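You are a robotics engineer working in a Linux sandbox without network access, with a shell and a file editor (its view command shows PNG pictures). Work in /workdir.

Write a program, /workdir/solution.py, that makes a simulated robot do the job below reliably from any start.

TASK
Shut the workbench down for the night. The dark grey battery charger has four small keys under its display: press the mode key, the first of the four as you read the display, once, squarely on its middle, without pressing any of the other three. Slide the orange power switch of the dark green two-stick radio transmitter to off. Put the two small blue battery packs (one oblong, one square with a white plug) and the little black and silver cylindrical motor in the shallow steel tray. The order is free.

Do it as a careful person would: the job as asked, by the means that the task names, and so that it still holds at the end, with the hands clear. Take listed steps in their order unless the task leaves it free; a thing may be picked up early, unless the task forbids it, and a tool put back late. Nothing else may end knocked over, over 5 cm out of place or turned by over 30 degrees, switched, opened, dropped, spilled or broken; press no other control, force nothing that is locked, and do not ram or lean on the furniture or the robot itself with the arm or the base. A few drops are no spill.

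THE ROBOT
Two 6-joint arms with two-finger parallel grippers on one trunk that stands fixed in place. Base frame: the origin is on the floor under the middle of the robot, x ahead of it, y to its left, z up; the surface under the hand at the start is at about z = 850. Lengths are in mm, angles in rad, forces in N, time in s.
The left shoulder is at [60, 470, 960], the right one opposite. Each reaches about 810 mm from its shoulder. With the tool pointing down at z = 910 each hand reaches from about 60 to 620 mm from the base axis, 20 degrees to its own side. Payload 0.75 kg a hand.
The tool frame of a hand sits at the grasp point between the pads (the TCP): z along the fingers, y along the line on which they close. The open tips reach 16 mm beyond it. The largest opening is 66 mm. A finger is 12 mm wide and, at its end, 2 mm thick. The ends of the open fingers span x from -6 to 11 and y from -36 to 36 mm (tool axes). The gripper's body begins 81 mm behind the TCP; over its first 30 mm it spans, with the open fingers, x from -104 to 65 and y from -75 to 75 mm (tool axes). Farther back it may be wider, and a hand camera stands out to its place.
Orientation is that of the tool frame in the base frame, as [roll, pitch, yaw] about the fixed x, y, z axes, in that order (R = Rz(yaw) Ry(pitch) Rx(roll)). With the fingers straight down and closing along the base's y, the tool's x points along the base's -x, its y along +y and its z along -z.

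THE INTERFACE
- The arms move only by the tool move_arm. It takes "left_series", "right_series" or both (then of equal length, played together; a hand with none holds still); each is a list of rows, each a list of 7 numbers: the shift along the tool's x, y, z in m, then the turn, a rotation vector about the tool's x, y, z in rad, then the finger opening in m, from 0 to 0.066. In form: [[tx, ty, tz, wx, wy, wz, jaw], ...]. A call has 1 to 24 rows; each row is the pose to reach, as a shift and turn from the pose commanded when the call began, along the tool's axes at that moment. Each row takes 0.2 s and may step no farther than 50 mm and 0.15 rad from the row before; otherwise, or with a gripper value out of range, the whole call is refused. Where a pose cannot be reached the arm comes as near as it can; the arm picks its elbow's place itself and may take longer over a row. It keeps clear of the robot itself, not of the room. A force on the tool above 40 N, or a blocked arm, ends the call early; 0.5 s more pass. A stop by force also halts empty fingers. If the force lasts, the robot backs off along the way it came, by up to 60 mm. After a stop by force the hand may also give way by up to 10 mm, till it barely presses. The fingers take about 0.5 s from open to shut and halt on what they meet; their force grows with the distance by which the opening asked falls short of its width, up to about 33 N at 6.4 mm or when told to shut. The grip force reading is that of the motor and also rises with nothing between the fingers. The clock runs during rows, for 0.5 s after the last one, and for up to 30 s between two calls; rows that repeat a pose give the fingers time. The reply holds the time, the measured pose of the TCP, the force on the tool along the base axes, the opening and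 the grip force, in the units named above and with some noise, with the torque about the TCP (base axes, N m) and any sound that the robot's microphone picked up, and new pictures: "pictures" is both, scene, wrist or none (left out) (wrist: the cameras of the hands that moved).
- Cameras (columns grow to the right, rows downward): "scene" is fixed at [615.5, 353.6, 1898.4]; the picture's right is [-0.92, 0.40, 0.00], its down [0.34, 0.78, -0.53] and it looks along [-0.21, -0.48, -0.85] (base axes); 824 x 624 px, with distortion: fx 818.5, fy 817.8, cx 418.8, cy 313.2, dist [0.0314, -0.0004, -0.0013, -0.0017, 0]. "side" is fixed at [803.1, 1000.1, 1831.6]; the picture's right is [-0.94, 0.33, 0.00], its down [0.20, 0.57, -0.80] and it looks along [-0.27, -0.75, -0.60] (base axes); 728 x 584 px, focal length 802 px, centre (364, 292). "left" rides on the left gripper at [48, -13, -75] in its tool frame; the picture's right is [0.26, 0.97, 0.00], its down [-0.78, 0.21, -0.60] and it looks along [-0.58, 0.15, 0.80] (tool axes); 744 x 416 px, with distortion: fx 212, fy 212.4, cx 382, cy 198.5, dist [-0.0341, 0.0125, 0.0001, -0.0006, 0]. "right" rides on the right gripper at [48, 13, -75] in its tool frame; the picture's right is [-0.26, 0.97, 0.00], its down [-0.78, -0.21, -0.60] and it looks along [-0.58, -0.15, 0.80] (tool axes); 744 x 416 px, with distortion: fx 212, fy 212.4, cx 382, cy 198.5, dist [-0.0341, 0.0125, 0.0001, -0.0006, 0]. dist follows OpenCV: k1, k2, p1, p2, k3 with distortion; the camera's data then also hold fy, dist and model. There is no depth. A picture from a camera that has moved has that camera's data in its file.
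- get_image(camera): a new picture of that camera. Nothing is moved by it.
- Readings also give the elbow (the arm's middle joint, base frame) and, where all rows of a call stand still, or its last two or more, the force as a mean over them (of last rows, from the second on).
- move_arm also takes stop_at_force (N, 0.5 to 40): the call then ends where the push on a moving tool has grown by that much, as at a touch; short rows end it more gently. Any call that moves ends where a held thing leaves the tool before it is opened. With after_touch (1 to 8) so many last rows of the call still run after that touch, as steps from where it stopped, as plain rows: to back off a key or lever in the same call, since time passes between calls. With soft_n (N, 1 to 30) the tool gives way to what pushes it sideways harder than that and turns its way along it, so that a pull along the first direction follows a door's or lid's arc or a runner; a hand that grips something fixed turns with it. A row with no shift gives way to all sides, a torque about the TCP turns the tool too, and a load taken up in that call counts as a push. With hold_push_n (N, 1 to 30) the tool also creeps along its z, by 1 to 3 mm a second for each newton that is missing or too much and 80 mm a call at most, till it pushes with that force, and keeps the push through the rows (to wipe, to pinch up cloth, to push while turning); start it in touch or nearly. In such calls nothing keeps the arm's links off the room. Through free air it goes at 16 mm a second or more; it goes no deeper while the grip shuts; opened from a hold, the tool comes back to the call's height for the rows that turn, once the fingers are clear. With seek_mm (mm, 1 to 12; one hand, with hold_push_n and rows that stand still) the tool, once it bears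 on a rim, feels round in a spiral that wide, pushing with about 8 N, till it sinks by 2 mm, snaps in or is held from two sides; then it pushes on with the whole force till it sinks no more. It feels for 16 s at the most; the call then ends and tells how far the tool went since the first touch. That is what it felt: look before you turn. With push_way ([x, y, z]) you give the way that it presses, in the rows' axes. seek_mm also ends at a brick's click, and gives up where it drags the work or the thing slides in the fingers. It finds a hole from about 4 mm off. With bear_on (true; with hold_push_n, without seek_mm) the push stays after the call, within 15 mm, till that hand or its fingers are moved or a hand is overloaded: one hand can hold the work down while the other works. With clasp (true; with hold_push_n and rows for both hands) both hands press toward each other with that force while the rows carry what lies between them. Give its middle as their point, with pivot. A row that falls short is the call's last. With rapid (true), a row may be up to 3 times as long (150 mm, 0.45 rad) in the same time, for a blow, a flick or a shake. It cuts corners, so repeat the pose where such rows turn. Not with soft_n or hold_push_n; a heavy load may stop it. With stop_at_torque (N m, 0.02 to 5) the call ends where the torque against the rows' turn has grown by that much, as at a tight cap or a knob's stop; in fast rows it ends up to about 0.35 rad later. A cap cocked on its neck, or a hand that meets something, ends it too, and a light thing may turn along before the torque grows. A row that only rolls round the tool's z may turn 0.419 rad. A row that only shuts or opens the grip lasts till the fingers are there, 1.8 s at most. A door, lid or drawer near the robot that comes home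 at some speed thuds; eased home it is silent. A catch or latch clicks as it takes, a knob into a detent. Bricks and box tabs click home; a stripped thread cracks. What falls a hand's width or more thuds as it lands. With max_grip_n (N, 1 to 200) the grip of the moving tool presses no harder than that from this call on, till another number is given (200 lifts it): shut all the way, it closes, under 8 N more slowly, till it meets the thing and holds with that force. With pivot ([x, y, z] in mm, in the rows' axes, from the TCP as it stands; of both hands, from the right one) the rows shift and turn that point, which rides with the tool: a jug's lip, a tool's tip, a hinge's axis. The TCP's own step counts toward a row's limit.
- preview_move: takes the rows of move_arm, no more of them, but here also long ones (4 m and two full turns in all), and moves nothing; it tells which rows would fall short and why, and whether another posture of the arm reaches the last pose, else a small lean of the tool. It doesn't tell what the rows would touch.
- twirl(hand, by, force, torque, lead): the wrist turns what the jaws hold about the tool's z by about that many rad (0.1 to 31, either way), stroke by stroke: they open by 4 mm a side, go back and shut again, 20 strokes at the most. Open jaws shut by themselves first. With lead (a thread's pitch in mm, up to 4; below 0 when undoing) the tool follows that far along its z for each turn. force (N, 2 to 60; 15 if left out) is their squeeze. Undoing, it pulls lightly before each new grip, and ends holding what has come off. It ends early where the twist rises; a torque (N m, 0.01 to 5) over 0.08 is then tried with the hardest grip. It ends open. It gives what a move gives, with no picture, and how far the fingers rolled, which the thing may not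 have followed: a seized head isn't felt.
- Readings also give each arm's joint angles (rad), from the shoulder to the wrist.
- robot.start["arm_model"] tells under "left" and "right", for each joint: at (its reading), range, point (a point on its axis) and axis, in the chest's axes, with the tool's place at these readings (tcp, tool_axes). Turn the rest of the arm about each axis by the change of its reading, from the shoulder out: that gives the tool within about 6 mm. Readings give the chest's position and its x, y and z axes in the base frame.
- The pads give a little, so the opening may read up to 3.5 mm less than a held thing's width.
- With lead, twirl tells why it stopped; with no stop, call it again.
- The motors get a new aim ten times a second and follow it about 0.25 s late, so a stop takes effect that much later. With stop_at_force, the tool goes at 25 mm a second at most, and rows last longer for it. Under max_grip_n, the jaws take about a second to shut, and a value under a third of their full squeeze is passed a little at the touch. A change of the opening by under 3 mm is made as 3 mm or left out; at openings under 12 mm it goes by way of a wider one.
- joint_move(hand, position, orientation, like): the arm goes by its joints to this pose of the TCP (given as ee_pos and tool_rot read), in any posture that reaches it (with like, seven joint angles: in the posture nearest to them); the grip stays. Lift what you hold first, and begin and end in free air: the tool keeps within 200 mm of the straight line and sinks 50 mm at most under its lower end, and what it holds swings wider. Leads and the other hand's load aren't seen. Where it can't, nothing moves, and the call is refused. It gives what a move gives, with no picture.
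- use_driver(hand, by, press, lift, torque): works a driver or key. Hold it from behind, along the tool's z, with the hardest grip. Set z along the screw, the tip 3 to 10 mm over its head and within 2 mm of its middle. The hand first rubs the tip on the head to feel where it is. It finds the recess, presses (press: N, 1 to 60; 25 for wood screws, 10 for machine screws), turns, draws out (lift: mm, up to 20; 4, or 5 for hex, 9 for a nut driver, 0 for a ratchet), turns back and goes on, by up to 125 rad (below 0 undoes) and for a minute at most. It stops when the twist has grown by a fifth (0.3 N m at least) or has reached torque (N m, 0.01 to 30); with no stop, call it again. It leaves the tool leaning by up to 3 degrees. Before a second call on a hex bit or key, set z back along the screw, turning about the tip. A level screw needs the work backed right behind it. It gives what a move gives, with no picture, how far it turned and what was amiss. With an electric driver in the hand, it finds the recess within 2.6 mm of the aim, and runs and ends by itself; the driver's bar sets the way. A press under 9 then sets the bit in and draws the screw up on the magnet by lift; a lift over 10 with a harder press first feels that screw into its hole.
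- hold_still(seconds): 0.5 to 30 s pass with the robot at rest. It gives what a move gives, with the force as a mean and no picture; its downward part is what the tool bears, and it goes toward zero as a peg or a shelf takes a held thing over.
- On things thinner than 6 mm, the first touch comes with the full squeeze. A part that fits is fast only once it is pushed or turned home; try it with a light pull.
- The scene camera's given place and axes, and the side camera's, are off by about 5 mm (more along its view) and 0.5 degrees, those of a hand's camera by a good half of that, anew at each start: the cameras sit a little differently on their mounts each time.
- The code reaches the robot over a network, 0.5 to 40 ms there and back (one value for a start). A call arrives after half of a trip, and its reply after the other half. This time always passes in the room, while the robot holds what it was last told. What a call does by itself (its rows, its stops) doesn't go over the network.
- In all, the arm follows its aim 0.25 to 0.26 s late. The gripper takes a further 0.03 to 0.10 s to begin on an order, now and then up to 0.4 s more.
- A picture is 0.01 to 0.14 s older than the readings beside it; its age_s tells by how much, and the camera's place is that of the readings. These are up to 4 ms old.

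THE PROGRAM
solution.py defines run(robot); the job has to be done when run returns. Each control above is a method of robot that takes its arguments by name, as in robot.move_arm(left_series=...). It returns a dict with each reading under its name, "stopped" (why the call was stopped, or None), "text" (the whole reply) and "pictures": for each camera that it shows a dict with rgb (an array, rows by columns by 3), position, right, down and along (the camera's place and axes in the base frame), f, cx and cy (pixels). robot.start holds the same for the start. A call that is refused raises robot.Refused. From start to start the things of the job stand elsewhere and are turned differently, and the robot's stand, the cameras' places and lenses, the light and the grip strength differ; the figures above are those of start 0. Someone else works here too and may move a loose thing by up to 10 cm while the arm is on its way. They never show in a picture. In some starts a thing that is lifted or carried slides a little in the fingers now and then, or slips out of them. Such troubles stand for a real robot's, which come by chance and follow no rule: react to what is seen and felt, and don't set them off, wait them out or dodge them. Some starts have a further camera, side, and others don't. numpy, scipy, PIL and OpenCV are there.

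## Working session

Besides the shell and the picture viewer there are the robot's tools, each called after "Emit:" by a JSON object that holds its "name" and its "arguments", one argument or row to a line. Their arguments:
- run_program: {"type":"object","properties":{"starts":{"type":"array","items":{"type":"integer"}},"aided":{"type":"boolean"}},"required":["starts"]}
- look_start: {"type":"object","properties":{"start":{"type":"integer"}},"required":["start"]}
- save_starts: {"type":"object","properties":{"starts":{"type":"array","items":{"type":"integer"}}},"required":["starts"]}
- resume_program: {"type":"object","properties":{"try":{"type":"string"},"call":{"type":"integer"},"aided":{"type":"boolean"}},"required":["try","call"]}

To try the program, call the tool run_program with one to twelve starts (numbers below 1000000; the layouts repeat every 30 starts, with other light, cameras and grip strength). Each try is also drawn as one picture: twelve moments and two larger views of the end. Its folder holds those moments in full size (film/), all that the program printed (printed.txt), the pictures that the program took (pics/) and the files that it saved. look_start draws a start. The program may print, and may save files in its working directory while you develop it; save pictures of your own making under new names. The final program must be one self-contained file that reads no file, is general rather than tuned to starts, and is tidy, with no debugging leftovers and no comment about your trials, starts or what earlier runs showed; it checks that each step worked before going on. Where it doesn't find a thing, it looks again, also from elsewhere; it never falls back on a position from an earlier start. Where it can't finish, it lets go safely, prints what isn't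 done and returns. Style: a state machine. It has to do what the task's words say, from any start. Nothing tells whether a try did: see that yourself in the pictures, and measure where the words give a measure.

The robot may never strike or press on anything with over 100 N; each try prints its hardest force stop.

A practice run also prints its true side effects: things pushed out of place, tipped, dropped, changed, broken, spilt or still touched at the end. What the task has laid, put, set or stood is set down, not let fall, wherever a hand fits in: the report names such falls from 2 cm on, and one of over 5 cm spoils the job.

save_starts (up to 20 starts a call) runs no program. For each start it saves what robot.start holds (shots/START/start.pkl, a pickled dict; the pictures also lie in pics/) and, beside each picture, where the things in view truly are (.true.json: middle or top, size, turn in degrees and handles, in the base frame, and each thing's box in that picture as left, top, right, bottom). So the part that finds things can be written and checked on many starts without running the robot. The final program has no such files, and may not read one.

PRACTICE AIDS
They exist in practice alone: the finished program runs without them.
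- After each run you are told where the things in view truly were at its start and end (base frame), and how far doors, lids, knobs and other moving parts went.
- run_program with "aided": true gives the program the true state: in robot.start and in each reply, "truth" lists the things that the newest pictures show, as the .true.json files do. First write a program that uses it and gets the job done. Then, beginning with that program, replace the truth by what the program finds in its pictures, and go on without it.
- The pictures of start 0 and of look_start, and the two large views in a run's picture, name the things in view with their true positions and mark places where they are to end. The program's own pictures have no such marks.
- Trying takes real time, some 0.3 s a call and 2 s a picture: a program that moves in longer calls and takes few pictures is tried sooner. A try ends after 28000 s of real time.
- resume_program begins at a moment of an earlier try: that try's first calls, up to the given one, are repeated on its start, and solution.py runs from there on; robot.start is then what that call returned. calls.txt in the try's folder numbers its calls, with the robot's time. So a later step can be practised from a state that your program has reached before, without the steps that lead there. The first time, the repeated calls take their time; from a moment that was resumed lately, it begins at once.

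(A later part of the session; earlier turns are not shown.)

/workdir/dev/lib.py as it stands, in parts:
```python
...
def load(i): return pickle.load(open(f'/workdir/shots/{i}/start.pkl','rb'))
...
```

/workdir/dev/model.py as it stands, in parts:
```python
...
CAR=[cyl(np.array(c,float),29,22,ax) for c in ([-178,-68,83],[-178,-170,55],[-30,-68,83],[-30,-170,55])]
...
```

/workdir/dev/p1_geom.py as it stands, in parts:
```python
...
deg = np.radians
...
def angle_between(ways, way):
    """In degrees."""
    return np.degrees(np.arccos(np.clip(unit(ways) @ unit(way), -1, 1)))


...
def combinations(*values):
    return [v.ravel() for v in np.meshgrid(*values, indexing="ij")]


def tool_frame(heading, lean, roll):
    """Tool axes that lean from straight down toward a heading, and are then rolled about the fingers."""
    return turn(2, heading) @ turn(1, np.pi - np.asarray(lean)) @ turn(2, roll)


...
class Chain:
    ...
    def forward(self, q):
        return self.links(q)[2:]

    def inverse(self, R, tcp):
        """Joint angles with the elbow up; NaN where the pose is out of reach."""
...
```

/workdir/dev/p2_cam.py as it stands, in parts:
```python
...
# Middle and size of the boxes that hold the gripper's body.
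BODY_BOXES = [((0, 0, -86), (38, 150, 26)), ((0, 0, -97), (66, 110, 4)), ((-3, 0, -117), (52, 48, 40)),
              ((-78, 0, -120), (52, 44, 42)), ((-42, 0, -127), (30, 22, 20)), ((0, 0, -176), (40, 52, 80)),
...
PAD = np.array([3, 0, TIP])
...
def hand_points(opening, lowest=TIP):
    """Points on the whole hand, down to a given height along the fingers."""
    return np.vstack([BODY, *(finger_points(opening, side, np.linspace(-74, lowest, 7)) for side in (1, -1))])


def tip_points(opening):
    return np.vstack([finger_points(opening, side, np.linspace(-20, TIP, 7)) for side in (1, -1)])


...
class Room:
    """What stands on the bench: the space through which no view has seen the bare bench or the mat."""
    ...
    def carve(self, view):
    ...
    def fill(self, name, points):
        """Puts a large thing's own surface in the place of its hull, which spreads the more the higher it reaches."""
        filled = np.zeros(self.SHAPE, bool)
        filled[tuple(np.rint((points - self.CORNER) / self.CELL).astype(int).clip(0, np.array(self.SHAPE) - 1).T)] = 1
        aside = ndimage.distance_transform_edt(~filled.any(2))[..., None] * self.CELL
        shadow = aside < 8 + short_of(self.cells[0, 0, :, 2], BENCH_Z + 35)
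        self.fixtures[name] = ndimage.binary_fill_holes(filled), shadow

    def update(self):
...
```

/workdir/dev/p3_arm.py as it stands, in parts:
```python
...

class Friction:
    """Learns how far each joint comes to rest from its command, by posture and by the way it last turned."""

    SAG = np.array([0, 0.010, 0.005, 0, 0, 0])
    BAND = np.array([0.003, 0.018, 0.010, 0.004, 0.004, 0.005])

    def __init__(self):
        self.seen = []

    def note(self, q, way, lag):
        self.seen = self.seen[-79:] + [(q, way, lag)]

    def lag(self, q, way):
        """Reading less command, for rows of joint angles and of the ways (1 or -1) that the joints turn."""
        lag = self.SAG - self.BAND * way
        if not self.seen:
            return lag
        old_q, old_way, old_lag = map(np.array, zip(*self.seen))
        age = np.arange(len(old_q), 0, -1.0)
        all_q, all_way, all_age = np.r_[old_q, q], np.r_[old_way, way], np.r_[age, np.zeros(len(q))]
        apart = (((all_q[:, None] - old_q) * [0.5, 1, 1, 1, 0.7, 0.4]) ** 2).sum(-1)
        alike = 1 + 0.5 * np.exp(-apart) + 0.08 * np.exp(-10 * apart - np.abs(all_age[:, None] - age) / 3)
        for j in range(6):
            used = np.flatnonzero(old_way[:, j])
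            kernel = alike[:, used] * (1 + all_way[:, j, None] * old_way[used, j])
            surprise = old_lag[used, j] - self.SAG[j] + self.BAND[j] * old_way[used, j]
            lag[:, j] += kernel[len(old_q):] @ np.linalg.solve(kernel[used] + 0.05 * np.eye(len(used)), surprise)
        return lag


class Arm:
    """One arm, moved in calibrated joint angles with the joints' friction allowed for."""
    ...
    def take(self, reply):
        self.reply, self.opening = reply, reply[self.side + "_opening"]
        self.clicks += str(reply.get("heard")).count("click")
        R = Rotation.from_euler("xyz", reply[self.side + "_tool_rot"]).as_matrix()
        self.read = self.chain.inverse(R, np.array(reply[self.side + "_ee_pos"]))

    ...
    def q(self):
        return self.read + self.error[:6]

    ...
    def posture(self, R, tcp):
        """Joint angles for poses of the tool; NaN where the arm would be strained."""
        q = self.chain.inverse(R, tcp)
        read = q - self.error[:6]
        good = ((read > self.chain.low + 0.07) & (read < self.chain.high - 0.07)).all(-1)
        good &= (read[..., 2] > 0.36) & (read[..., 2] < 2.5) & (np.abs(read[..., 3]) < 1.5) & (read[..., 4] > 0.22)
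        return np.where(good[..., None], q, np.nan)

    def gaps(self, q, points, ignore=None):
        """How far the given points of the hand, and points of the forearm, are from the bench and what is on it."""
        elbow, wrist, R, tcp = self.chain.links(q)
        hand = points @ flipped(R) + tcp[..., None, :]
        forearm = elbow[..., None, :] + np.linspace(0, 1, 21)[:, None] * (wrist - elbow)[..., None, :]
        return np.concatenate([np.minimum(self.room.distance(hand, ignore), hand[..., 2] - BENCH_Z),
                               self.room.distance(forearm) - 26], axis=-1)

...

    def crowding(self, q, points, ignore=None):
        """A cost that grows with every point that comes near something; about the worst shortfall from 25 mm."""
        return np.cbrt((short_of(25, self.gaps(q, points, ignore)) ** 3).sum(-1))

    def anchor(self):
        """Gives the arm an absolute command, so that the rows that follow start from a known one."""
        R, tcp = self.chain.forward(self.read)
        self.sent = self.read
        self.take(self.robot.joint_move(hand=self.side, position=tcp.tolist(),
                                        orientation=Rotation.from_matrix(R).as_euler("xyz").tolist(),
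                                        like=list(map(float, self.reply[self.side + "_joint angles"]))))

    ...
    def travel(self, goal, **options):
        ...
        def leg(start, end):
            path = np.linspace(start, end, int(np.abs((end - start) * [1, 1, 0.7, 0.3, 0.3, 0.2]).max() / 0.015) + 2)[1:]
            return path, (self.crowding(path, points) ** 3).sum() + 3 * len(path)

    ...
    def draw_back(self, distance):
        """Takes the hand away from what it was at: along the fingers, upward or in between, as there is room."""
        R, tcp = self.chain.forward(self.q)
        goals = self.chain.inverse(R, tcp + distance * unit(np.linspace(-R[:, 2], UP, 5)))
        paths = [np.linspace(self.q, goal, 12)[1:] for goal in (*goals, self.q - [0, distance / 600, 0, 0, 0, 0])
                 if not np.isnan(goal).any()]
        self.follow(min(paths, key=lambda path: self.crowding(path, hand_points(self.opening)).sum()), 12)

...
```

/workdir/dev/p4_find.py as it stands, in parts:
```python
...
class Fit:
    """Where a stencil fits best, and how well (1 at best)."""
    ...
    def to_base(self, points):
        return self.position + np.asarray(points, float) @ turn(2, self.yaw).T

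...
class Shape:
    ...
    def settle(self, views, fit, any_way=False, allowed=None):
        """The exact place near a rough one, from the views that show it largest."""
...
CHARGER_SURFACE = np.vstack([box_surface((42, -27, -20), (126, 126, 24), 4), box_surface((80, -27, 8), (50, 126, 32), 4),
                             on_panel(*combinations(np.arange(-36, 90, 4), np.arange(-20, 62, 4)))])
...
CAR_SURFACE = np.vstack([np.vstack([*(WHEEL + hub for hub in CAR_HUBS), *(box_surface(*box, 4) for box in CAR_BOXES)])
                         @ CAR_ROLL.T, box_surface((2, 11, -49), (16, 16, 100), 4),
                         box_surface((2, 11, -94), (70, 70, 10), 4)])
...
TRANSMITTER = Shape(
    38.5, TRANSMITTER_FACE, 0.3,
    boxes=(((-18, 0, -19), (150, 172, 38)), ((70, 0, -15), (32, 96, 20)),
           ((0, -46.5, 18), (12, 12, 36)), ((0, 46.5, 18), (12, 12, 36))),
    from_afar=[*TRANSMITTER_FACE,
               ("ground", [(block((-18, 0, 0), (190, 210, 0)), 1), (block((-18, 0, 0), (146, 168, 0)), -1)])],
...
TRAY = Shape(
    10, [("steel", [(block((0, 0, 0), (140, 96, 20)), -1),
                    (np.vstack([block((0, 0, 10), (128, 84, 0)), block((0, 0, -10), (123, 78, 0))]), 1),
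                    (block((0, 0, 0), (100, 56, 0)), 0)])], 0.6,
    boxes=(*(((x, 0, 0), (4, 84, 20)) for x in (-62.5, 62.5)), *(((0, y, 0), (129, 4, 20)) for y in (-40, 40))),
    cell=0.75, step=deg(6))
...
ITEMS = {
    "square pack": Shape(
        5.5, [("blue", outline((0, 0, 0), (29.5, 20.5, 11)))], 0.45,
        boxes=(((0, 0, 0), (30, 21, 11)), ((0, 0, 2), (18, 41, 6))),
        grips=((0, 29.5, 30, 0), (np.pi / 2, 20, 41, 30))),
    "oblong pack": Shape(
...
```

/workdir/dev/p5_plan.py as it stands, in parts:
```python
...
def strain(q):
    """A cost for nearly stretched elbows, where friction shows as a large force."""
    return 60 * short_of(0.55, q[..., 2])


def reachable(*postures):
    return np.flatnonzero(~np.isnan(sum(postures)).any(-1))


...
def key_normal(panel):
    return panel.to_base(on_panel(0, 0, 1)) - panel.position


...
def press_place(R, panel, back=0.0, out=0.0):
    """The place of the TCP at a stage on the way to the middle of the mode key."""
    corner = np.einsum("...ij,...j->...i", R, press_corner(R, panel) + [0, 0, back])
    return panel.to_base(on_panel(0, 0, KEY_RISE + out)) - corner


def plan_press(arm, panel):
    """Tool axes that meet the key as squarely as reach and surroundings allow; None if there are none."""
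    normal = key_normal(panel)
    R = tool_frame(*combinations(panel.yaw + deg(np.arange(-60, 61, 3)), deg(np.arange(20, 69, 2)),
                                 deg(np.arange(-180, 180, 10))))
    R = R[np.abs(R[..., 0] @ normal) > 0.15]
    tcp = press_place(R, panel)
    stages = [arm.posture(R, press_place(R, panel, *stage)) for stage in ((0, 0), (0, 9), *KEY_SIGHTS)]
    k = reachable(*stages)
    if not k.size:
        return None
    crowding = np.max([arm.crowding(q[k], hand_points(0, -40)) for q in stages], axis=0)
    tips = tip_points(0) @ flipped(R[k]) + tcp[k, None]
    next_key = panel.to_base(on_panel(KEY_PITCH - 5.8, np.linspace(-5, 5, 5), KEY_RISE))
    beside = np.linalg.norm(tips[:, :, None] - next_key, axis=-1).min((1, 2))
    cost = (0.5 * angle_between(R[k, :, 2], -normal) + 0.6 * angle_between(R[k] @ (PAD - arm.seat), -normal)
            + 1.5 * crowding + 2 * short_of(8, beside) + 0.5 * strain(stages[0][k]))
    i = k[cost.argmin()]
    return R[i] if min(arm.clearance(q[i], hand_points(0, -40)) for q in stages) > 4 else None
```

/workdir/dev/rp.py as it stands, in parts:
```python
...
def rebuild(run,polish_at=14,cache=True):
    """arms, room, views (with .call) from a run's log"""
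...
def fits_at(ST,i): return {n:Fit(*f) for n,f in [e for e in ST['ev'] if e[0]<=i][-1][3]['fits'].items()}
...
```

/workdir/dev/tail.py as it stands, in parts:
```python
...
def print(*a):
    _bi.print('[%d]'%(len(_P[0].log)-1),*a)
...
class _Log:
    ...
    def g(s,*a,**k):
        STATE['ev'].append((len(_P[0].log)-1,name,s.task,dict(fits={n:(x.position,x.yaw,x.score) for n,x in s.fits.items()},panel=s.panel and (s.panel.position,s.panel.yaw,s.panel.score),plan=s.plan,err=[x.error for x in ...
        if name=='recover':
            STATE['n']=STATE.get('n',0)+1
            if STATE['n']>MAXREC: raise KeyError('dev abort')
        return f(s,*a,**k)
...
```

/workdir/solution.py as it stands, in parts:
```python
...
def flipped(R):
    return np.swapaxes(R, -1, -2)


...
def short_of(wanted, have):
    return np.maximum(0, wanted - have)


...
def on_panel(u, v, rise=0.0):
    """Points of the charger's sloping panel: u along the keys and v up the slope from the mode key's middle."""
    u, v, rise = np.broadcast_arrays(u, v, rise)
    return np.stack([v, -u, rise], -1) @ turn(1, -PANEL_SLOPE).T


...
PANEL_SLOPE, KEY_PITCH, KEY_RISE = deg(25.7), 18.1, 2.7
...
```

```bash
cd /workdir/dev; cat > o6.py <<'E'
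from rp import *
import model
from scipy.spatial import cKDTree
for run in sys.argv[1:]:
    arms,room,V,TT,log,ST=rebuild(run); S=V[:14]; K=np.array(TT['charger mode key']['centre']); A=arms['right']
    f=CAR.settle(S,Fit(K+[-104,-119,69],0,0))
    for v in S: room.carve(v)
    for n,x in fits_at(ST,20).items(): room.note(n,x,{"tray": TRAY, "transmitter": TRANSMITTER, **ITEMS}[n].boxes)
    room.fill('car',f.to_base(CAR_SURFACE)); off=f.position-K-[-104,-119,69]; panel=Fit(K+off-[0,0,0.5],deg(8),1); room.fill('charger',panel.to_base(CHARGER_SURFACE)); room.update()
    tree=cKDTree(f.to_base(CAR_SURFACE)); n=key_normal(panel); H=hand_points(0,-40)
    h,l,r=combinations(deg(np.arange(-52,53,2)),deg(np.arange(36,76,2)),deg(np.arange(-180,180,15))); R=tool_frame(h,l,r)
    st=[A.posture(R,press_place(R,panel,*s)) for s in ((0,0),(0,9),*KEY_SIGHTS)]; k=reachable(*st)
    G=np.array([A.gaps(q[k],H) for q in st]); g=G.min((0,2)); off=angle_between(R[k,:,2],-n); los=angle_between(R[k]@(PAD-A.seat),-n); print(run,A.error[:6]*57.3)
    for rr in range(-180,180,15):
        m=np.flatnonzero(np.abs(np.degrees(r[k])-rr)<1)
        if not len(m): continue
        i=m[np.argmax(np.minimum(g[m],20)-0.15*off[m])]; s,j=np.unravel_index(G[:,i].argmin(),G[:,i].shape)
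        if g[i]>0: print('  r%d g%s o%.0f s%.0f h%.0f l%.0f b%.2f'%(rr,G[:,i].min(1).round(),off[i],los[i],np.degrees(h[k][i]),np.degrees(l[k][i]),st[0][k][i,2]),H[j] if j<len(H) else 'fore',(press_place(R[k][i],panel,*((0,0),(0,9),*KEY_SIGHTS)[s])+R[k][i]@H[min(j,len(H)-1)]-panel.position).round())
E
python o6.py 011_start18 009_start19 008_start0
```

```text
011_start18 [ 0.2  0.1 -0.4  1.1 -1.5  2.5]
  r-135 g[ 7. 10. 10.  9.] o40 s28 h-8 l64 b0.41 [-104.   22.  -99.] [-133.   77.  -26.]
  r-120 g[ 8. 11. 10. 13.] o40 s35 h-8 l64 b0.41 [-19.  75. -73.] [-115.   -6.  -24.]
  r-105 g[10. 14.  6. 15.] o38 s40 h-8 l62 b0.36 [ 64.  23. -92.] [-157.  -48.   79.]
  r-90 g[11.  9.  7.  6.] o38 s46 h-8 l62 b0.36 [ 33. -55. -95.] [-101.  -21.  120.]
  r-75 g[ 3.  3. 11.  4.] o42 s56 h-8 l66 b0.42 [ 19.  75. -73.] [-111.   21.  -30.]
  r-60 g[ 7.  4. 12.  6.] o42 s60 h-8 l66 b0.39 [  0. -75. -99.] [-85. -21. 121.]
  r-45 g[10.  3. 16.  4.] o44 s66 h-8 l68 b0.44 [-19. -75. -99.] [-89. -24. 121.]
  r-30 g[ 8.  7.  8. 13.] o44 s69 h-8 l68 b0.45 [ 19. -75. -73.] [-86. -62.  70.]
  r-15 g[11.  9.  3. 12.] o44 s71 h-10 l68 b0.41 [ 19. -75. -86.] [-156.  -51.   73.]
  r0 g[ 7.  7.  2. 12.] o44 s71 h-10 l68 b0.42 [ 19. -75. -99.] [-176.  -47.   59.]
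  r120 g[1. 6. 4. 4.] o44 s36 h-10 l68 b0.44 [-19. -75. -73.] [-106.   40.  -32.]
  r135 g[2. 3. 6. 2.] o41 s25 h-4 l66 b0.53 [-104.  -22.  -99.] [-145.  -48.  -31.]
  r150 g[1. 3. 6. 2.] o37 s17 h-6 l62 b0.40 [-104.  -22.  -99.] [-152.  -18.  -31.]
009_start19 [ 0.2  0.  -0.3 -0.3 -0.7  2.4]
  r-180 g[13. 14. 20. 17.] o34 s6 h-18 l56 b0.77 [  0. -75. -73.] [-48.  93.  53.]
  r-165 g[10. 10. 21. 13.] o35 s9 h-22 l56 b0.70 [-19. -75. -73.] [-40.  98.  54.]
  r-150 g[14. 14. 23. 15.] o36 s13 h-28 l54 b0.52 [-19. -75. -86.] [-28.  98.  81.]
  r-135 g[21. 19. 30. 22.] o39 s23 h-26 l58 b0.65 [ 64.   -7.7 -92. ] [-80.  -9. 112.]
  r-120 g[19. 18. 30. 20.] o39 s30 h-28 l58 b0.60 [ 64. -23. -92.] [-82. -11. 113.]
  r-105 g[18. 20. 22. 18.] o36 s37 h-18 l58 b0.81 [-19.  75. -73.] [-112.   33.  -15.]
  r-90 g[15. 15. 30. 20.] o38 s45 h-18 l60 b0.84 [ 33. -55. -99.] [-84. -11. 117.]
  r-75 g[13. 10. 27. 14.] o39 s51 h-22 l60 b0.76 [ 19. -75. -86.] [-69. -15. 121.]
  r-60 g[11. 12. 28. 16.] o43 s60 h-22 l64 b0.77 [ 19.  75. -73.] [-94.  66. -21.]
  r-45 g[16. 16. 34. 18.] o44 s65 h-26 l64 b0.69 [-19. -75. -73.] [-64. -11. 115.]
  r-30 g[16. 17. 36. 20.] o46 s71 h-26 l66 b0.72 [ 64.  23. -72.] [-99.  37. -17.]
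  r-15 g[17. 16. 20. 20.] o42 s69 h-18 l64 b0.86 [-33. -55. -99.] [-94. -18. 109.]
  r0 g[16. 20. 19. 20.] o42 s70 h-18 l64 b0.87 [-19.  75. -73.] [-43.  91.  65.]
  r15 g[11.  9. 24.  9.] o27 s55 h-24 l46 b0.36 [-52. -22. -99.] [-63. -16. 127.]
  r30 g[ 8.  9. 31. 16.] o50 s76 h-28 l70 b0.75 [-104.    -7.3  -99. ] [-97. -18. 130.]
  r45 g[11. 15. 32. 16.] o50 s74 h-34 l68 b0.59 [-104.     7.3  -99. ] [-104.  -19.  124.]
  r60 g[ 9.  9. 37. 22.] o45 s65 h-30 l64 b0.67 [-104.   22.  -99.] [-104.  -39.  121.]
  r75 g[ 5.  6. 31. 15.] o40 s56 h-30 l58 b0.60 [ 64.  23. -72.] [-31.  88.  56.]
  r90 g[ 6.  7. 26. 12.] o30 s45 h-28 l48 b0.43 [-104.   22.  -99.] [-115.  -66.   96.]
  r105 g[ 5.  7. 26.  9.] o31 s41 h-30 l48 b0.38 [ 64. -23. -72.] [-32.  87.  56.]
  r120 g[10.  8. 25. 10.] o37 s38 h-32 l54 b0.42 [-19.  75. -99.] [-86. -16. 123.]
  r135 g[15. 15. 33. 16.] o42 s32 h-30 l60 b0.57 [ 19.  75. -73.] [-62. -13. 114.]
  r150 g[ 9. 10. 28. 14.] o40 s24 h-30 l58 b0.54 [ 19.  -56.2 -73. ] [-42.  91.  41.]
  r165 g[10. 12. 23. 16.] o35 s13 h-22 l56 b0.70 [ 19. -75. -73.] [-40.  99.  53.]
008_start0 [-0.6  0.1 -0.2 -0.6  1.3  0.9]
  r-180 g[ 9. 10.  6. 10.] o35 s8 h-12 l58 b0.39 [-19.  75. -86.] [-158.  -45.   74.]
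  r-165 g[7. 7. 8. 5.] o35 s11 h-12 l58 b0.38 [ 64.  23. -82.] [-84. -23. 120.]
  r-150 g[12. 10.  8.  8.] o35 s18 h-12 l58 b0.38 [ 64.    7.7 -92. ] [-94. -20. 122.]
  r-135 g[17. 13. 19. 12.] o37 s26 h-14 l60 b0.36 [ 64.   -7.7 -82. ] [-91. -20. 113.]
  r-120 g[12. 14. 21. 13.] o39 s34 h-14 l62 b0.42 [-19.  75. -73.] [-116.    6.  -20.]
  r-105 g[14. 16. 16. 15.] o35 s37 h-12 l58 b0.39 [ 64. -23. -72.] [-65. -45.  83.]
  r-90 g[15. 12. 21. 17.] o37 s45 h-14 l60 b0.38 [ 33. -55. -99.] [-83. -17. 117.]
  r-75 g[10.  7. 19.  9.] o39 s52 h-14 l62 b0.38 [ 19. -75. -86.] [-69. -21. 120.]
  r-60 g[11.  8. 23. 12.] o41 s59 h-14 l64 b0.37 [ 19. -75. -99.] [-91. -29. 115.]
  r-45 g[12. 11. 27. 14.] o45 s67 h-14 l68 b0.46 [-19. -75. -86.] [-79. -18. 116.]
  r-30 g[12. 14. 14. 17.] o44 s70 h-12 l68 b0.54 [ 64.  23. -72.] [-105.   12.  -20.]
  r-15 g[14. 12. 12. 14.] o41 s68 h-14 l64 b0.41 [-19. -75. -99.] [-102.  -45.  102.]
  r0 g[15. 19. 15. 16.] o43 s70 h-16 l66 b0.40 [-19. -75. -73.] [-90. -54.  63.]
  r15 g[ 3.  2. 11. 12.] o45 s71 h-16 l68 b0.45 [-86.7 -22.  -99. ] [-89. -24. 133.]
  r45 g[ 4.  9. 17. 15.] o50 s70 h-18 l72 b0.46 [-104.   22.  -99.] [-97. -35. 128.]
  r120 g[5. 5. 6. 6.] o43 s35 h-14 l66 b0.48 [-19. -75. -73.] [-104.   48.  -28.]
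  r135 g[ 7.  6. 21.  8.] o41 s27 h-14 l64 b0.45 [ 19.  75. -99.] [-86. -21. 122.]
  r150 g[ 6.  6. 17.  7.] o37 s18 h-14 l60 b0.36 [ 19.  75. -99.] [-88. -37. 116.]
  r165 g[7. 7. 8. 8.] o35 s10 h-12 l58 b0.38 [-19.  75. -73.] [-90. -61.  52.]
```

```bash
cd /workdir/dev; python - <<'E'
def sub(f,a,b,n=1):
    s=open(f).read(); assert s.count(a)>=1,(f,a); open(f,'w').write(s.replace(a,b) if n==0 else s.replace(a,b,n))
def between(f,a,b,new):
    s=open(f).read(); i=s.index(a); j=s.index(b,i) if b else len(s); open(f,'w').write(s[:i]+new+s[j:])
sub('p2_cam.py','((0, 0, -86), (38, 150, 26))','((0, 0, -90), (38, 150, 18))')
sub('p2_cam.py','aside < 8 + short_of','aside < 8 + 1.5 * short_of')
between('p5_plan.py','    crowding = np.max([arm.crowding(q[k], hand_points(0, -40))',None,'''    gaps = np.min([arm.gaps(q[k], hand_points(0, -40)) for q in stages], axis=0)
    tips = tip_points(0) @ flipped(R[k]) + tcp[k, None]
    next_key = panel.to_base(on_panel(KEY_PITCH - 5.8, np.linspace(-5, 5, 5), KEY_RISE))
    beside = np.linalg.norm(tips[:, :, None] - next_key, axis=-1).min((1, 2))
    cost = (0.5 * angle_between(R[k, :, 2], -normal) + 0.4 * angle_between(R[k] @ (PAD - arm.seat), -normal)
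            + crowding(gaps) + 4 * short_of(12, gaps.min(1)) + 2 * short_of(8, beside) + 0.5 * strain(stages[0][k]))
    return R[k[cost.argmin()]] if gaps[cost.argmin()].min() > 4 else None
''')
between('p3_arm.py','    def crowding','    def anchor','')
sub('p3_arm.py','class Friction:','''def crowding(gaps):
    """A cost that grows with every point that comes near something; about the worst shortfall from 25 mm."""
    return np.cbrt((short_of(25, gaps) ** 3).sum(-1))


class Friction:''')
sub('p3_arm.py','self.crowding(path, points)','crowding(self.gaps(path, points))')
sub('p3_arm.py','self.crowding(path, hand_points(self.opening))','crowding(self.gaps(path, hand_points(self.opening)))')
E
sed -i "s/+str(np.vstack.*round()))/)/" o4.py; python o4.py 011_start18 011_start2 011_start21 009_start19 009_start25 008_start0;  ./mk; sed -i "s/^SKIP=\[\]/SKIP=[*ITEMS,'switch']/" ../solution.py
```

```text
011_start18 [ 710.  -424.5  952. ] 1 0.43 | [5.  6.5] 0.8 0.43 cost 0 off 42 los 37 20/56(8) 20/59(16) 12/85(12) 21/70(18) 1.1s
011_start2 [ 664.  -383.5  952. ] 357 0.38 | [10.  -2.5] 357.2 0.38 cost 0 off 34 los 7 20/65(14) 14/70(12) 18/106(14) 16/86(14) 4.2s
011_start21 [ 656. -337.  952.] 0 0.44 | [ 1. -6.] 0.0 0.44 cost 0 off 37 los 23 17/55(13) 15/59(13) 16/95(16) 12/75(13) 3.4s
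009_start19 [ 662. -480.  952.] 0 0.34 | [7. 1.] 0.0 0.34 cost 0 off 34 los 7 25/87(20) 20/89(17) 34/128(32) 20/108(17) 6.0s
009_start25 [ 661. -333.  952.] 0 0.47 | [ 6. -2.] 0.0 0.47 cost 0 off 40 los 36 19/49(12) 19/52(14) 14/85(13) 17/67(15) 2.7s
008_start0 [ 653.5 -338.   952. ] -1 0.47 | [-1.5 -7. ] -0.8 0.47 cost 0 off 41 los 31 24/56(12) 17/60(14) 22/94(21) 16/75(14) 3.7s
```

Emit:
{"name": "run_program", "arguments": {
  "starts": [18,21,2],
  "aided": true
}}

```text
start 18: the program ran to its end; ended at 148 s after 37 calls; force stops 0; side effects: none; picture: runs/012_start18/film.png
truly, at the start (base frame, mm): charger mode key middle [809.0, -312.0, 883.0], slid to -0.0 (shut 0.0, open 1.0); radio power switch middle [456.0, 64.0, 892.0], slid to 10.0 (shut 0.0, open 10.0); flat battery pack middle [496.0, -271.0, 856.0], turned -15.0 degrees; steel parts tray top [470.0, -166.0, 852.0], turned -90.0 degrees; small battery pack middle [313.0, -83.0, 855.0], turned 179.0 degrees; brushless motor middle [369.0, -276.0, 858.0], turned -72.0 degrees; charger minus key middle [811.0, -330.0, 883.0], slid to -0.0 (shut 0.0, open 1.0); charger plus key middle [814.0, -348.0, 883.0], slid to -0.0 (shut 0.0, open 1.0); charger start key middle [816.0, -365.0, 883.0], slid to -0.0 (shut 0.0, open 1.0); steering stick middle [484.0, 18.0, 913.0], turned to 0.0 degrees (shut 0.0, open 25.0); throttle stick middle [484.0, 110.0, 913.0], turned to -0.0 degrees (shut 0.0, open 25.0); radio transmitter middle [484.0, 64.0, 869.0], turned -90.0 degrees; steel parts tray middle [470.0, -166.0, 860.0], turned -90.0 degrees; cleaning brush middle [630.0, 134.0, 867.0], turned -10.0 degrees
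truly, at the end (base frame, mm): charger mode key middle [809.0, -312.0, 883.0], slid to -0.0 (shut 0.0, open 1.0); radio power switch middle [456.0, 64.0, 892.0], slid to 10.0 (shut 0.0, open 10.0); flat battery pack middle [496.0, -271.0, 856.0], turned -15.0 degrees; steel parts tray top [470.0, -166.0, 852.0], turned -90.0 degrees; small battery pack middle [313.0, -83.0, 855.0], turned 179.0 degrees; brushless motor middle [369.0, -276.0, 858.0], turned -72.0 degrees; charger minus key middle [811.0, -330.0, 883.0], slid to -0.0 (shut 0.0, open 1.0); charger plus key middle [814.0, -348.0, 883.0], slid to -0.0 (shut 0.0, open 1.0); charger start key middle [816.0, -365.0, 883.0], slid to -0.0 (shut 0.0, open 1.0); steering tie rod middle [616.0, -432.0, 957.0], turned to -0.0 degrees (shut 0.0, open 30.0); front left wheel middle [631.0, -482.0, 938.0], turned to -0.0 degrees (shut 0.0, open 360.0)
truly, parts that move: charger mode key slides from 0 (shut) to 1 (open) mm: -0 at the start, -0 to 0.7 on the way, -0 at the end; radio power switch slides from 0 (shut) to 10 (open) mm: 10 at the start, 10 to 10 on the way, 10 at the end; charger minus key slides from 0 (shut) to 1 (open) mm: -0 at the start, -0 to -0 on the way, -0 at the end; charger plus key slides from 0 (shut) to 1 (open) mm: -0 at the start, -0 to -0 on the way, -0 at the end; charger start key slides from 0 (shut) to 1 (open) mm: -0 at the start, -0 to -0 on the way, -0 at the end; steering stick turns from 0 (shut) to 25 (open) degrees: 0 at the start, 0 to 0 on the way, 0 at the end; throttle stick turns from 0 (shut) to 25 (open) degrees: -0 at the start, -0 to -0 on the way, -0 at the end; steering tie rod turns from 0 (shut) to 30 (open) degrees: -0 at the start, -0 to -0 on the way, -0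 at the end
[19] car [ 710.5 -425.5  952. ] -0 0.43
[20] in tray {}
[21] panel [ 814.  -303.5  882.5] 10 0.08 314
[21] car [ 711.5 -425.5  952. ] -0 0.43
[23] panel [ 814.5 -305.   882.5] 9 0.30 162
[24] panel [ 815.8 -304.5  881.9] 8 0.32 141
[25] creep [-0.8 -0.3  1.1]
[26] creep [ 0.8 -0.3  0.2]
[27] creep [-0.9  1.1 -0.8]
[28] creep [-0.5 -0.2 -0.7]
[29] creep [-0.3 -0.3  0.4]
[30] press [ 1.1 -0.2  1.8]
[31] press [ 0.5 -0.9  1.2]
[32] heard: click
[32] press [ 0.5 -0.8  0.8]
[33] lift [ 2.8 -0.1  3.4]
[34] heard: click
[34] alike 0.1787016
[37] The workbench is shut down.
[37] cpu 124

start 21: the program ran to its end; ended at 143 s after 34 calls; force stops 0; side effects: none; picture: runs/012_start21/film.png
truly, at the start (base frame, mm): charger mode key middle [759.0, -212.0, 883.0], slid to -0.0 (shut 0.0, open 1.0); radio power switch middle [498.0, 230.0, 892.0], slid to 10.0 (shut 0.0, open 10.0); flat battery pack middle [363.0, 24.0, 856.0], turned 5.0 degrees; steel parts tray top [512.0, 0.0, 852.0], turned -90.0 degrees; small battery pack middle [433.0, 54.0, 855.0], turned 123.0 degrees; brushless motor middle [488.0, -192.0, 858.0], turned 122.0 degrees; charger minus key middle [761.0, -230.0, 883.0], slid to -0.0 (shut 0.0, open 1.0); charger plus key middle [764.0, -248.0, 883.0], slid to -0.0 (shut 0.0, open 1.0); charger start key middle [766.0, -265.0, 883.0], slid to -0.0 (shut 0.0, open 1.0); steering stick middle [526.0, 184.0, 913.0], turned to 0.0 degrees (shut 0.0, open 25.0); radio transmitter middle [526.0, 230.0, 869.0], turned -90.0 degrees; throttle stick middle [526.0, 276.0, 913.0], turned to -0.0 degrees (shut 0.0, open 25.0); steel parts tray middle [512.0, 0.0, 860.0], turned -90.0 degrees; front left wheel middle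 [581.0, -382.0, 938.0], turned to -0.0 degrees (shut 0.0, open 360.0)
truly, at the end (base frame, mm): charger mode key middle [759.0, -212.0, 883.0], slid to -0.0 (shut 0.0, open 1.0); radio power switch middle [498.0, 230.0, 892.0], slid to 10.0 (shut 0.0, open 10.0); flat battery pack middle [363.0, 24.0, 856.0], turned 5.0 degrees; steel parts tray top [512.0, 0.0, 852.0], turned -90.0 degrees; small battery pack middle [433.0, 54.0, 855.0], turned 123.0 degrees; brushless motor middle [488.0, -192.0, 858.0], turned 122.0 degrees; charger minus key middle [761.0, -230.0, 883.0], slid to -0.0 (shut 0.0, open 1.0); charger plus key middle [764.0, -248.0, 883.0], slid to -0.0 (shut 0.0, open 1.0); charger start key middle [766.0, -265.0, 883.0], slid to -0.0 (shut 0.0, open 1.0); front left wheel middle [581.0, -382.0, 938.0], turned to -0.0 degrees (shut 0.0, open 360.0); steering tie rod middle [566.0, -332.0, 957.0], turned to -0.0 degrees (shut 0.0, open 30.0); steering servo arm middle [573.0, -334.0, 962.0], turned to 0.0 degrees (shut 0.0, open 30.0); charge lead socket middle [594.0, -484.0, 857.0], turned 49.0 degrees
truly, parts that move: charger mode key slides from 0 (shut) to 1 (open) mm: -0 at the start, -0 to -0 on the way, -0 at the end; radio power switch slides from 0 (shut) to 10 (open) mm: 10 at the start, 10 to 10 on the way, 10 at the end; charger minus key slides from 0 (shut) to 1 (open) mm: -0 at the start, -0 to -0 on the way, -0 at the end; charger plus key slides from 0 (shut) to 1 (open) mm: -0 at the start, -0 to -0 on the way, -0 at the end; charger start key slides from 0 (shut) to 1 (open) mm: -0 at the start, -0 to -0 on the way, -0 at the end; steering stick turns from 0 (shut) to 25 (open) degrees: 0 at the start, 0 to 0 on the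 way, 0 at the end; throttle stick turns from 0 (shut) to 25 (open) degrees: -0 at the start, -0 to -0 on the way, -0 at the end; front left wheel turns from 0 (shut) to 360 (open) degrees: -0 at the start, -0 to -0 on the way, -0 at the end
[19] car [ 656.  -336.5  952. ] 0 0.44
[20] in tray {}
[21] panel [ 760.5 -219.5  882.5] 10 0.08 309
[21] car [ 656.  -335.5  952. ] 1 0.44
[23] panel [ 758.2 -220.   882.5] 9 0.20 157
[24] panel [ 759.5 -220.   882.5] 8 0.21 133
[25] creep [-0.6 -1.1  0.9]
[26] creep [-0.7  1.6  0.6]
[27] creep [ 0.   0.  -1.3]
[28] creep [0.9 0.8 0.3]
[29] creep [ 2.7 -1.2  2.2]
[30] lift [ 0.5 -1.9  1.5]
[31] heard: click, click
[31] alike 0.96747345
[34] The workbench is shut down.
[34] cpu 125

start 2: the program ran to its end; ended at 148 s after 37 calls; force stops 0; side effects: none; picture: runs/012_start2/film.png
truly, at the start (base frame, mm): charger mode key middle [758.0, -262.0, 883.0], slid to -0.0 (shut 0.0, open 1.0); radio power switch middle [406.0, 2.0, 892.0], slid to 10.0 (shut 0.0, open 10.0); flat battery pack middle [323.0, -234.0, 856.0], turned -21.0 degrees; steel parts tray top [420.0, -228.0, 852.0], turned -90.0 degrees; small battery pack middle [262.0, -201.0, 855.0], turned 31.0 degrees; brushless motor middle [526.0, -359.0, 858.0], turned 15.0 degrees; charger minus key middle [761.0, -280.0, 883.0], slid to -0.0 (shut 0.0, open 1.0); charger plus key middle [764.0, -298.0, 883.0], slid to -0.0 (shut 0.0, open 1.0); charger start key middle [766.0, -316.0, 883.0], slid to -0.0 (shut 0.0, open 1.0); steering tie rod middle [566.0, -383.0, 957.0], turned to -0.0 degrees (shut 0.0, open 30.0); front right wheel middle [581.0, -330.0, 966.0], turned to -0.0 degrees (shut 0.0, open 360.0); right steering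 knuckle middle [581.0, -341.0, 963.0], turned to 0.0 degrees (shut 0.0, open 28.0); steel parts tray middle [420.0, -228.0, 860.0], turned -90.0 degrees; left steering knuckle middle [581.0, -422.0, 941.0], turned to 0.0 degrees (shut 0.0, open 28.0); front left wheel middle [581.0, -432.0, 938.0], turned to -0.0 degrees (shut 0.0, open 360.0); cream pack balance plug middle [656.0, -326.0, 988.0], turned -35.0 degrees
truly, at the end (base frame, mm): charger mode key middle [758.0, -262.0, 883.0], slid to -0.0 (shut 0.0, open 1.0); radio power switch middle [406.0, 2.0, 892.0], slid to 10.0 (shut 0.0, open 10.0); flat battery pack middle [323.0, -234.0, 856.0], turned -21.0 degrees; steel parts tray top [420.0, -228.0, 852.0], turned -90.0 degrees; small battery pack middle [262.0, -201.0, 855.0], turned 31.0 degrees; brushless motor middle [526.0, -359.0, 858.0], turned 15.0 degrees; charger minus key middle [761.0, -280.0, 883.0], slid to -0.0 (shut 0.0, open 1.0); charger plus key middle [764.0, -298.0, 883.0], slid to -0.0 (shut 0.0, open 1.0); charger start key middle [766.0, -316.0, 883.0], slid to -0.0 (shut 0.0, open 1.0); front left wheel middle [581.0, -432.0, 938.0], turned to -0.0 degrees (shut 0.0, open 360.0); steering tie rod middle [566.0, -383.0, 957.0], turned to -0.0 degrees (shut 0.0, open 30.0); left steering knuckle middle [581.0, -422.0, 941.0], turned to 0.0 degrees (shut 0.0, open 28.0); steering servo arm middle [573.0, -384.0, 962.0], turned to 0.0 degrees (shut 0.0, open 30.0); charge lead socket middle [594.0, -534.0, 857.0], turned 49.0 degrees
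truly, parts that move: charger mode key slides from 0 (shut) to 1 (open) mm: -0 at the start, -0 to 1.2 on the way, -0 at the end; radio power switch slides from 0 (shut) to 10 (open) mm: 10 at the start, 10 to 10 on the way, 10 at the end; charger minus key slides from 0 (shut) to 1 (open) mm: -0 at the start, -0 to -0 on the way, -0 at the end; charger plus key slides from 0 (shut) to 1 (open) mm: -0 at the start, -0 to -0 on the way, -0 at the end; charger start key slides from 0 (shut) to 1 (open) mm: -0 at the start, -0 to -0 on the way, -0 at the end; steering tie rod turns from 0 (shut) to 30 (open) degrees: -0 at the start, -0 to -0 on the way, -0 at the end; front right wheel turns from 0 (shut) to 360 (open) degrees: -0 at the start, -0 to -0 on the way, -0 at the end; right steering knuckle turns from 0 (shut) to 28 (open) degrees: 0 at the start, 0 to 0 on the way, 0 at the end
[19] car [ 664.  -381.5  952. ] -2 0.39
[20] in tray {}
[21] panel [ 767.2 -257.5  882.5] 9 0.11 313
[21] car [ 665.  -379.5  952. ] -0 0.40
[23] panel [ 766.2 -259.   882.5] 8 0.26 155
[24] panel [ 766.4 -258.7  883.3] 8 0.27 126
[25] creep [-0.6  0.  -0.3]
[26] creep [-1.8 -0.4 -0.3]
[27] creep [0.9 0.9 0.2]
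[28] creep [-0.1  0.   0.4]
[29] creep [ 0.2  0.2 -0.4]
[30] press [ 0.5 -0.2  0.9]
[31] press [ 0.9 -0.   1.1]
[32] heard: click
[32] press [-0.4  0.  -0.5]
[33] lift [ 0.2 -0.5  1.1]
[34] heard: click, click, click, click
[34] alike 0.644404
[37] The workbench is shut down.
[37] cpu 127
```

```bash
cd /workdir/dev; cat > o7.py <<'E'
from rp import *
def commands(run,side='right'):
    log,ST=pickle.load(open(f'/workdir/runs/{run}/log.pkl','rb'))
    class Rb: start=log[0][2]
    A=Arm(Rb,side,Room()); sent=A.read; out=[]
    for i,(n,kw,r) in enumerate(log[1:],1):
        if n=='joint_move' and kw['hand']==side: sent=A.chain.inverse(Rotation.from_euler('xyz',kw['orientation']).as_matrix(),np.array(kw['position']))
        if side+'_ee_pos' in r: A.take(r)
        if side+'_series' in kw:
            rows=np.array(kw[side+'_series']); R0,p0=A.chain.forward(sent)
            Q=A.chain.inverse(R0@Rotation.from_rotvec(rows[:,3:6]).as_matrix(),p0+rows[:,:3]*1000@R0.T); sent=Q[-1]; out.append((i,Q,A.read,r))
    return A,out
if __name__=='__main__':
  np.set_printoptions(precision=1,suppress=True,linewidth=190,formatter={'float':lambda x:'%6.1f'%x})
  for run in sys.argv[1:]:
    A,out=commands(run); print(run)
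    for a,b in zip(out,out[1:]):
        if b[0]>=21 and b[0]<36: print(b[0],'dcmd',(b[1][-1]-a[1][-1])*1e3,'dq',(b[2]-a[2])*1e3,'lag',(b[2]-b[1][-1])*1e3,'b%.2f'%b[2][2],np.round(b[3]['right_contact_force']).astype(int).tolist(),b[3].get('heard') or '')
E
python o7.py 012_start18 012_start21 012_start2 | sed 's/  */ /g'
```

```text
012_start18
21 dcmd [-432.3 -149.8 113.4 -88.7 -862.3 -1229.0] dq [-432.4 -90.7 70.8 -87.1 -834.0 -1227.4] lag [ 1.7 52.6 -7.0 2.4 13.2 3.4] b0.79 [27, 9, 6] 
22 dcmd [ 0.0 0.0 0.0 -0.0 -0.0 0.0] dq [ -0.9 -4.3 9.0 -0.7 -12.7 -4.7] lag [ 0.8 48.3 1.9 1.7 0.5 -1.3] b0.80 [26, 8, 6] 
23 dcmd [ 88.3 376.8 71.1 -963.4 -356.1 1948.9] dq [ 89.8 336.3 72.4 -965.0 -356.3 1952.4] lag [ 2.4 7.8 3.2 0.1 0.3 2.2] b0.87 [4, 2, 4] 
24 dcmd [ -25.8 114.0 -214.6 138.3 20.1 -166.4] dq [ -25.7 110.8 -199.8 150.7 16.5 -176.4] lag [ 2.4 4.7 18.0 12.6 -3.3 -7.7] b0.67 [-24, -9, 4] 
25 dcmd [ -8.2 60.6 -100.6 52.4 8.4 -68.4] dq [ -7.6 56.7 -94.5 44.2 8.6 -63.8] lag [ 3.0 0.8 24.1 4.4 -3.0 -3.0] b0.58 [-27, -10, 4] 
26 dcmd [ -6.2 50.7 -87.6 65.2 12.8 -71.4] dq [ -5.8 58.7 -103.4 66.0 19.5 -78.1] lag [ 3.4 8.8 8.2 5.1 3.7 -9.7] b0.47 [-28, -11, 5] 
27 dcmd [ -4.0 29.4 -50.3 41.4 7.4 -43.0] dq [ -3.1 28.0 -44.2 37.5 3.5 -36.0] lag [ 4.3 7.4 14.4 1.3 -0.2 -2.7] b0.43 [-27, -10, 4] 
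28 dcmd [ -2.4 21.3 -39.9 23.8 11.3 -30.5] dq [ -3.7 20.6 -37.1 27.5 8.1 -30.5] lag [ 3.1 6.7 17.1 5.0 -3.4 -2.7] b0.39 [-29, -12, 6] 
29 dcmd [ 0.0 3.7 -6.4 2.3 0.2 -5.9] dq [ -0.2 0.3 -1.2 1.4 0.4 -1.6] lag [ 2.8 3.3 22.3 4.1 -3.3 1.6] b0.39 [-26, -11, 6] 
30 dcmd [ -0.0 4.5 -6.6 2.1 -0.5 -5.5] dq [ -0.2 9.7 -19.2 8.9 3.9 -13.3] lag [ 2.6 8.5 9.8 10.9 1.1 -6.2] b0.37 [-28, -11, 6] 
31 dcmd [ -0.1 1.8 -0.0 14.2 4.5 -13.1] dq [ -0.7 -0.9 3.3 -1.3 -0.1 1.8] lag [ 2.0 5.8 13.1 -4.6 -3.5 8.7] b0.37 [0, 1, 3] 
32 dcmd [ 0.0 0.2 0.0 9.6 -8.8 -9.2] dq [ -1.9 2.3 -8.0 25.7 1.8 -28.7] lag [ 0.1 7.8 5.1 11.5 7.2 -10.8] b0.37 [-26, -11, 6] click
33 dcmd [ -0.0 -45.1 -0.0 0.0 0.0 -0.0] dq [ 0.5 1.7 -12.4 9.3 3.5 -10.4] lag [ 0.6 54.6 -7.3 20.8 10.7 -21.2] b0.35 [6, 2, -7] 
34 dcmd [ 23.9 -153.4 292.0 -205.2 -40.8 238.9] dq [ 18.5 -151.9 299.9 -220.0 -49.7 258.7] lag [ -4.9 56.1 0.6 6.1 1.8 -1.3] b0.65 [28, 10, -8] click
35 dcmd [ 26.1 -135.4 196.5 -137.1 -3.4 162.2] dq [ 25.8 -137.1 195.6 -133.6 -8.4 152.1] lag [ -5.2 54.5 -0.3 9.6 -3.2 -11.4] b0.85 [25, 11, -8] 
012_start21
21 dcmd [-426.7 -87.7 -164.3 -39.8 -6.7 -141.6] dq [-424.7 -51.8 -156.7 -43.0 -8.1 -141.4] lag [ -1.2 41.5 24.8 3.4 -3.1 1.6] b0.83 [0, 0, -6] 
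22 dcmd [ 0.0 -0.0 0.0 -0.0 -0.0 0.0] dq [ -1.4 -6.0 -4.2 -5.3 -2.3 5.1] lag [ -2.7 35.5 20.6 -1.9 -5.4 6.6] b0.82 [17, 9, 4] 
23 dcmd [ 69.0 411.4 4.1 -765.8 -157.5 2307.8] dq [ 73.1 381.2 -4.6 -763.2 -156.1 2303.9] lag [ 1.5 5.4 11.9 0.6 -3.9 2.7] b0.82 [-6, -3, 4] 
24 dcmd [ -32.0 89.2 -132.2 46.4 -10.0 -77.3] dq [ -31.0 91.7 -124.1 39.1 -8.5 -64.9] lag [ 2.5 7.9 20.1 -6.7 -2.4 15.1] b0.69 [-22, -14, 3] 
25 dcmd [ -14.4 43.9 -83.3 36.0 -2.8 -58.4] dq [ -15.0 41.2 -81.0 39.4 -0.2 -66.8] lag [ 1.9 5.1 22.3 -3.2 0.3 6.8] b0.61 [-23, -14, 3] 
26 dcmd [ -8.0 39.2 -62.7 21.9 -0.3 -28.8] dq [ -5.4 38.0 -62.4 25.0 1.1 -37.7] lag [ 4.5 4.0 22.6 -0.1 1.7 -2.1] b0.55 [-22, -14, 4] 
27 dcmd [ -8.0 27.7 -44.5 15.1 1.2 -17.7] dq [ -8.3 35.4 -57.4 22.8 4.4 -21.2] lag [ 4.2 11.7 9.7 7.6 4.9 -5.6] b0.49 [-25, -15, 3] 
28 dcmd [ -2.0 7.5 -11.5 1.6 -1.2 -10.0] dq [ -1.7 11.9 -23.2 10.0 1.0 -14.6] lag [ 4.5 16.2 -2.1 16.0 7.0 -10.2] b0.47 [-25, -15, 4] 
29 dcmd [ -0.0 2.4 -0.0 -8.0 3.0 -2.6] dq [ -1.3 2.2 -1.4 -20.1 0.2 5.6] lag [ 3.2 16.0 -3.5 3.9 4.3 -2.0] b0.47 [6, 4, 3] 
30 dcmd [ 0.0 -29.1 0.0 -0.0 0.0 0.0] dq [ -0.5 -2.1 12.2 -4.8 -2.5 10.3] lag [ 2.7 42.9 8.7 -0.9 1.8 8.3] b0.48 [17, 11, -5] 
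31 dcmd [ 36.4 -114.1 200.9 -62.4 -0.6 110.2] dq [ 32.7 -101.0 189.7 -58.8 -0.3 97.9] lag [ -0.9 56.0 -2.5 2.7 2.1 -4.0] b0.67 [24, 16, -8] click, click
32 dcmd [ 31.3 -120.8 158.5 -54.4 8.9 90.3] dq [ 30.7 -117.1 146.1 -39.5 11.4 79.2] lag [ -1.5 59.7 -15.0 17.6 4.7 -15.2] b0.82 [22, 14, -6] 
33 dcmd [-1099.8 -1301.9 688.0 1249.7 1035.2 460.7] dq [-1101.3 -1365.2 703.0 1231.9 1024.9 468.0] lag [ -3.0 -3.6 0.0 -0.2 -5.7 -8.0] b1.52 [2, 0, 4] 
34 dcmd [ -65.9 103.9 1.5 2.5 2.1 0.8] dq [ -64.5 107.9 4.5 2.6 5.1 2.4] lag [ -1.6 0.4 3.1 -0.1 -2.6 -6.4] b1.52 [0, 2, 0] 
012_start2
21 dcmd [-299.0 435.6 -763.1 -94.4 -106.7 -298.6] dq [-298.8 412.0 -753.0 -93.0 -102.4 -301.6] lag [ 3.3 4.9 10.6 4.0 5.6 2.8] b0.92 [-13, -5, -2] 
22 dcmd [ 0.0 0.0 0.0 -0.0 -0.0 0.0] dq [ -1.0 3.0 -4.0 -0.5 -1.6 -1.5] lag [ 2.3 7.9 6.7 3.5 4.0 1.3] b0.91 [-5, -2, 0] 
23 dcmd [ 53.9 413.5 -151.8 -523.6 -92.7 1031.5] dq [ 53.6 412.2 -152.8 -521.2 -97.6 1027.1] lag [ 2.0 6.6 5.7 5.9 -0.9 -3.1] b0.76 [-5, -2, 4] 
24 dcmd [ -29.6 94.7 -128.3 48.3 4.7 -71.1] dq [ -30.1 92.4 -111.1 34.3 0.8 -58.2] lag [ 1.6 4.3 22.9 -8.0 -4.9 9.8] b0.65 [-24, -12, 2] 
25 dcmd [ -9.9 45.3 -83.6 28.9 8.0 -42.1] dq [ -9.6 50.4 -95.2 39.5 16.7 -49.1] lag [ 1.8 9.4 11.3 2.5 3.8 2.8] b0.55 [-26, -13, 2] 
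26 dcmd [ -7.6 33.8 -49.8 10.3 0.3 -24.1] dq [ -8.8 24.0 -29.1 8.8 -9.6 -15.9] lag [ 0.6 -0.4 32.0 1.0 -6.1 10.9] b0.53 [-25, -12, 3] 
27 dcmd [ -3.5 36.3 -62.1 15.7 16.1 -28.9] dq [ -4.1 36.1 -62.2 16.9 8.2 -31.0] lag [ -0.0 -0.6 31.9 2.2 -14.0 8.8] b0.46 [-28, -13, 2] 
28 dcmd [ -1.4 16.6 -25.9 6.7 12.7 -9.5] dq [ -0.2 16.2 -24.4 0.1 13.8 -5.2] lag [ 1.1 -1.0 33.3 -4.4 -12.9 13.1] b0.44 [-28, -14, 3] 
29 dcmd [ -1.4 4.6 -7.0 7.5 -0.3 -5.9] dq [ -0.7 9.6 -15.4 7.4 3.4 -10.8] lag [ 1.8 4.0 24.9 -4.5 -9.3 8.2] b0.42 [-28, -13, 2] 
30 dcmd [ -0.8 0.8 -0.0 2.4 -1.2 11.7] dq [ -0.9 3.3 -7.2 5.2 3.1 2.3] lag [ 1.7 6.5 17.7 -1.7 -4.9 -1.2] b0.42 [-27, -13, 2] 
31 dcmd [ -0.1 2.5 0.9 3.1 0.1 -15.8] dq [ 0.3 6.5 -15.6 8.5 9.3 -17.5] lag [ 2.2 10.5 1.2 3.7 4.2 -2.9] b0.40 [-18, -9, 2] 
32 dcmd [ -0.1 2.2 0.9 4.8 2.5 -0.6] dq [ -0.2 -1.7 8.6 -1.6 -4.7 3.4] lag [ 2.1 6.6 9.0 -2.7 -2.9 1.1] b0.41 [14, 6, 5] click
33 dcmd [ -0.0 -34.1 -0.0 0.0 0.0 -0.0] dq [ -1.1 1.7 -12.9 15.2 11.3 -16.6] lag [ 1.0 42.4 -3.9 12.4 8.4 -15.6] b0.40 [-10, -5, -4] 
34 dcmd [ 26.9 -130.3 229.1 -85.2 -38.6 118.2] dq [ 23.1 -121.6 243.8 -96.7 -51.9 137.0] lag [ -2.8 51.1 10.8 0.9 -5.0 3.2] b0.64 [29, 14, -6] click, click, click, click
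35 dcmd [ 31.3 -125.7 139.8 -44.8 1.4 70.8] dq [ 31.2 -122.9 123.8 -32.8 5.5 58.4] lag [ -2.9 53.9 -5.2 12.9 -0.9 -9.1] b0.76 [24, 12, -5] 
```

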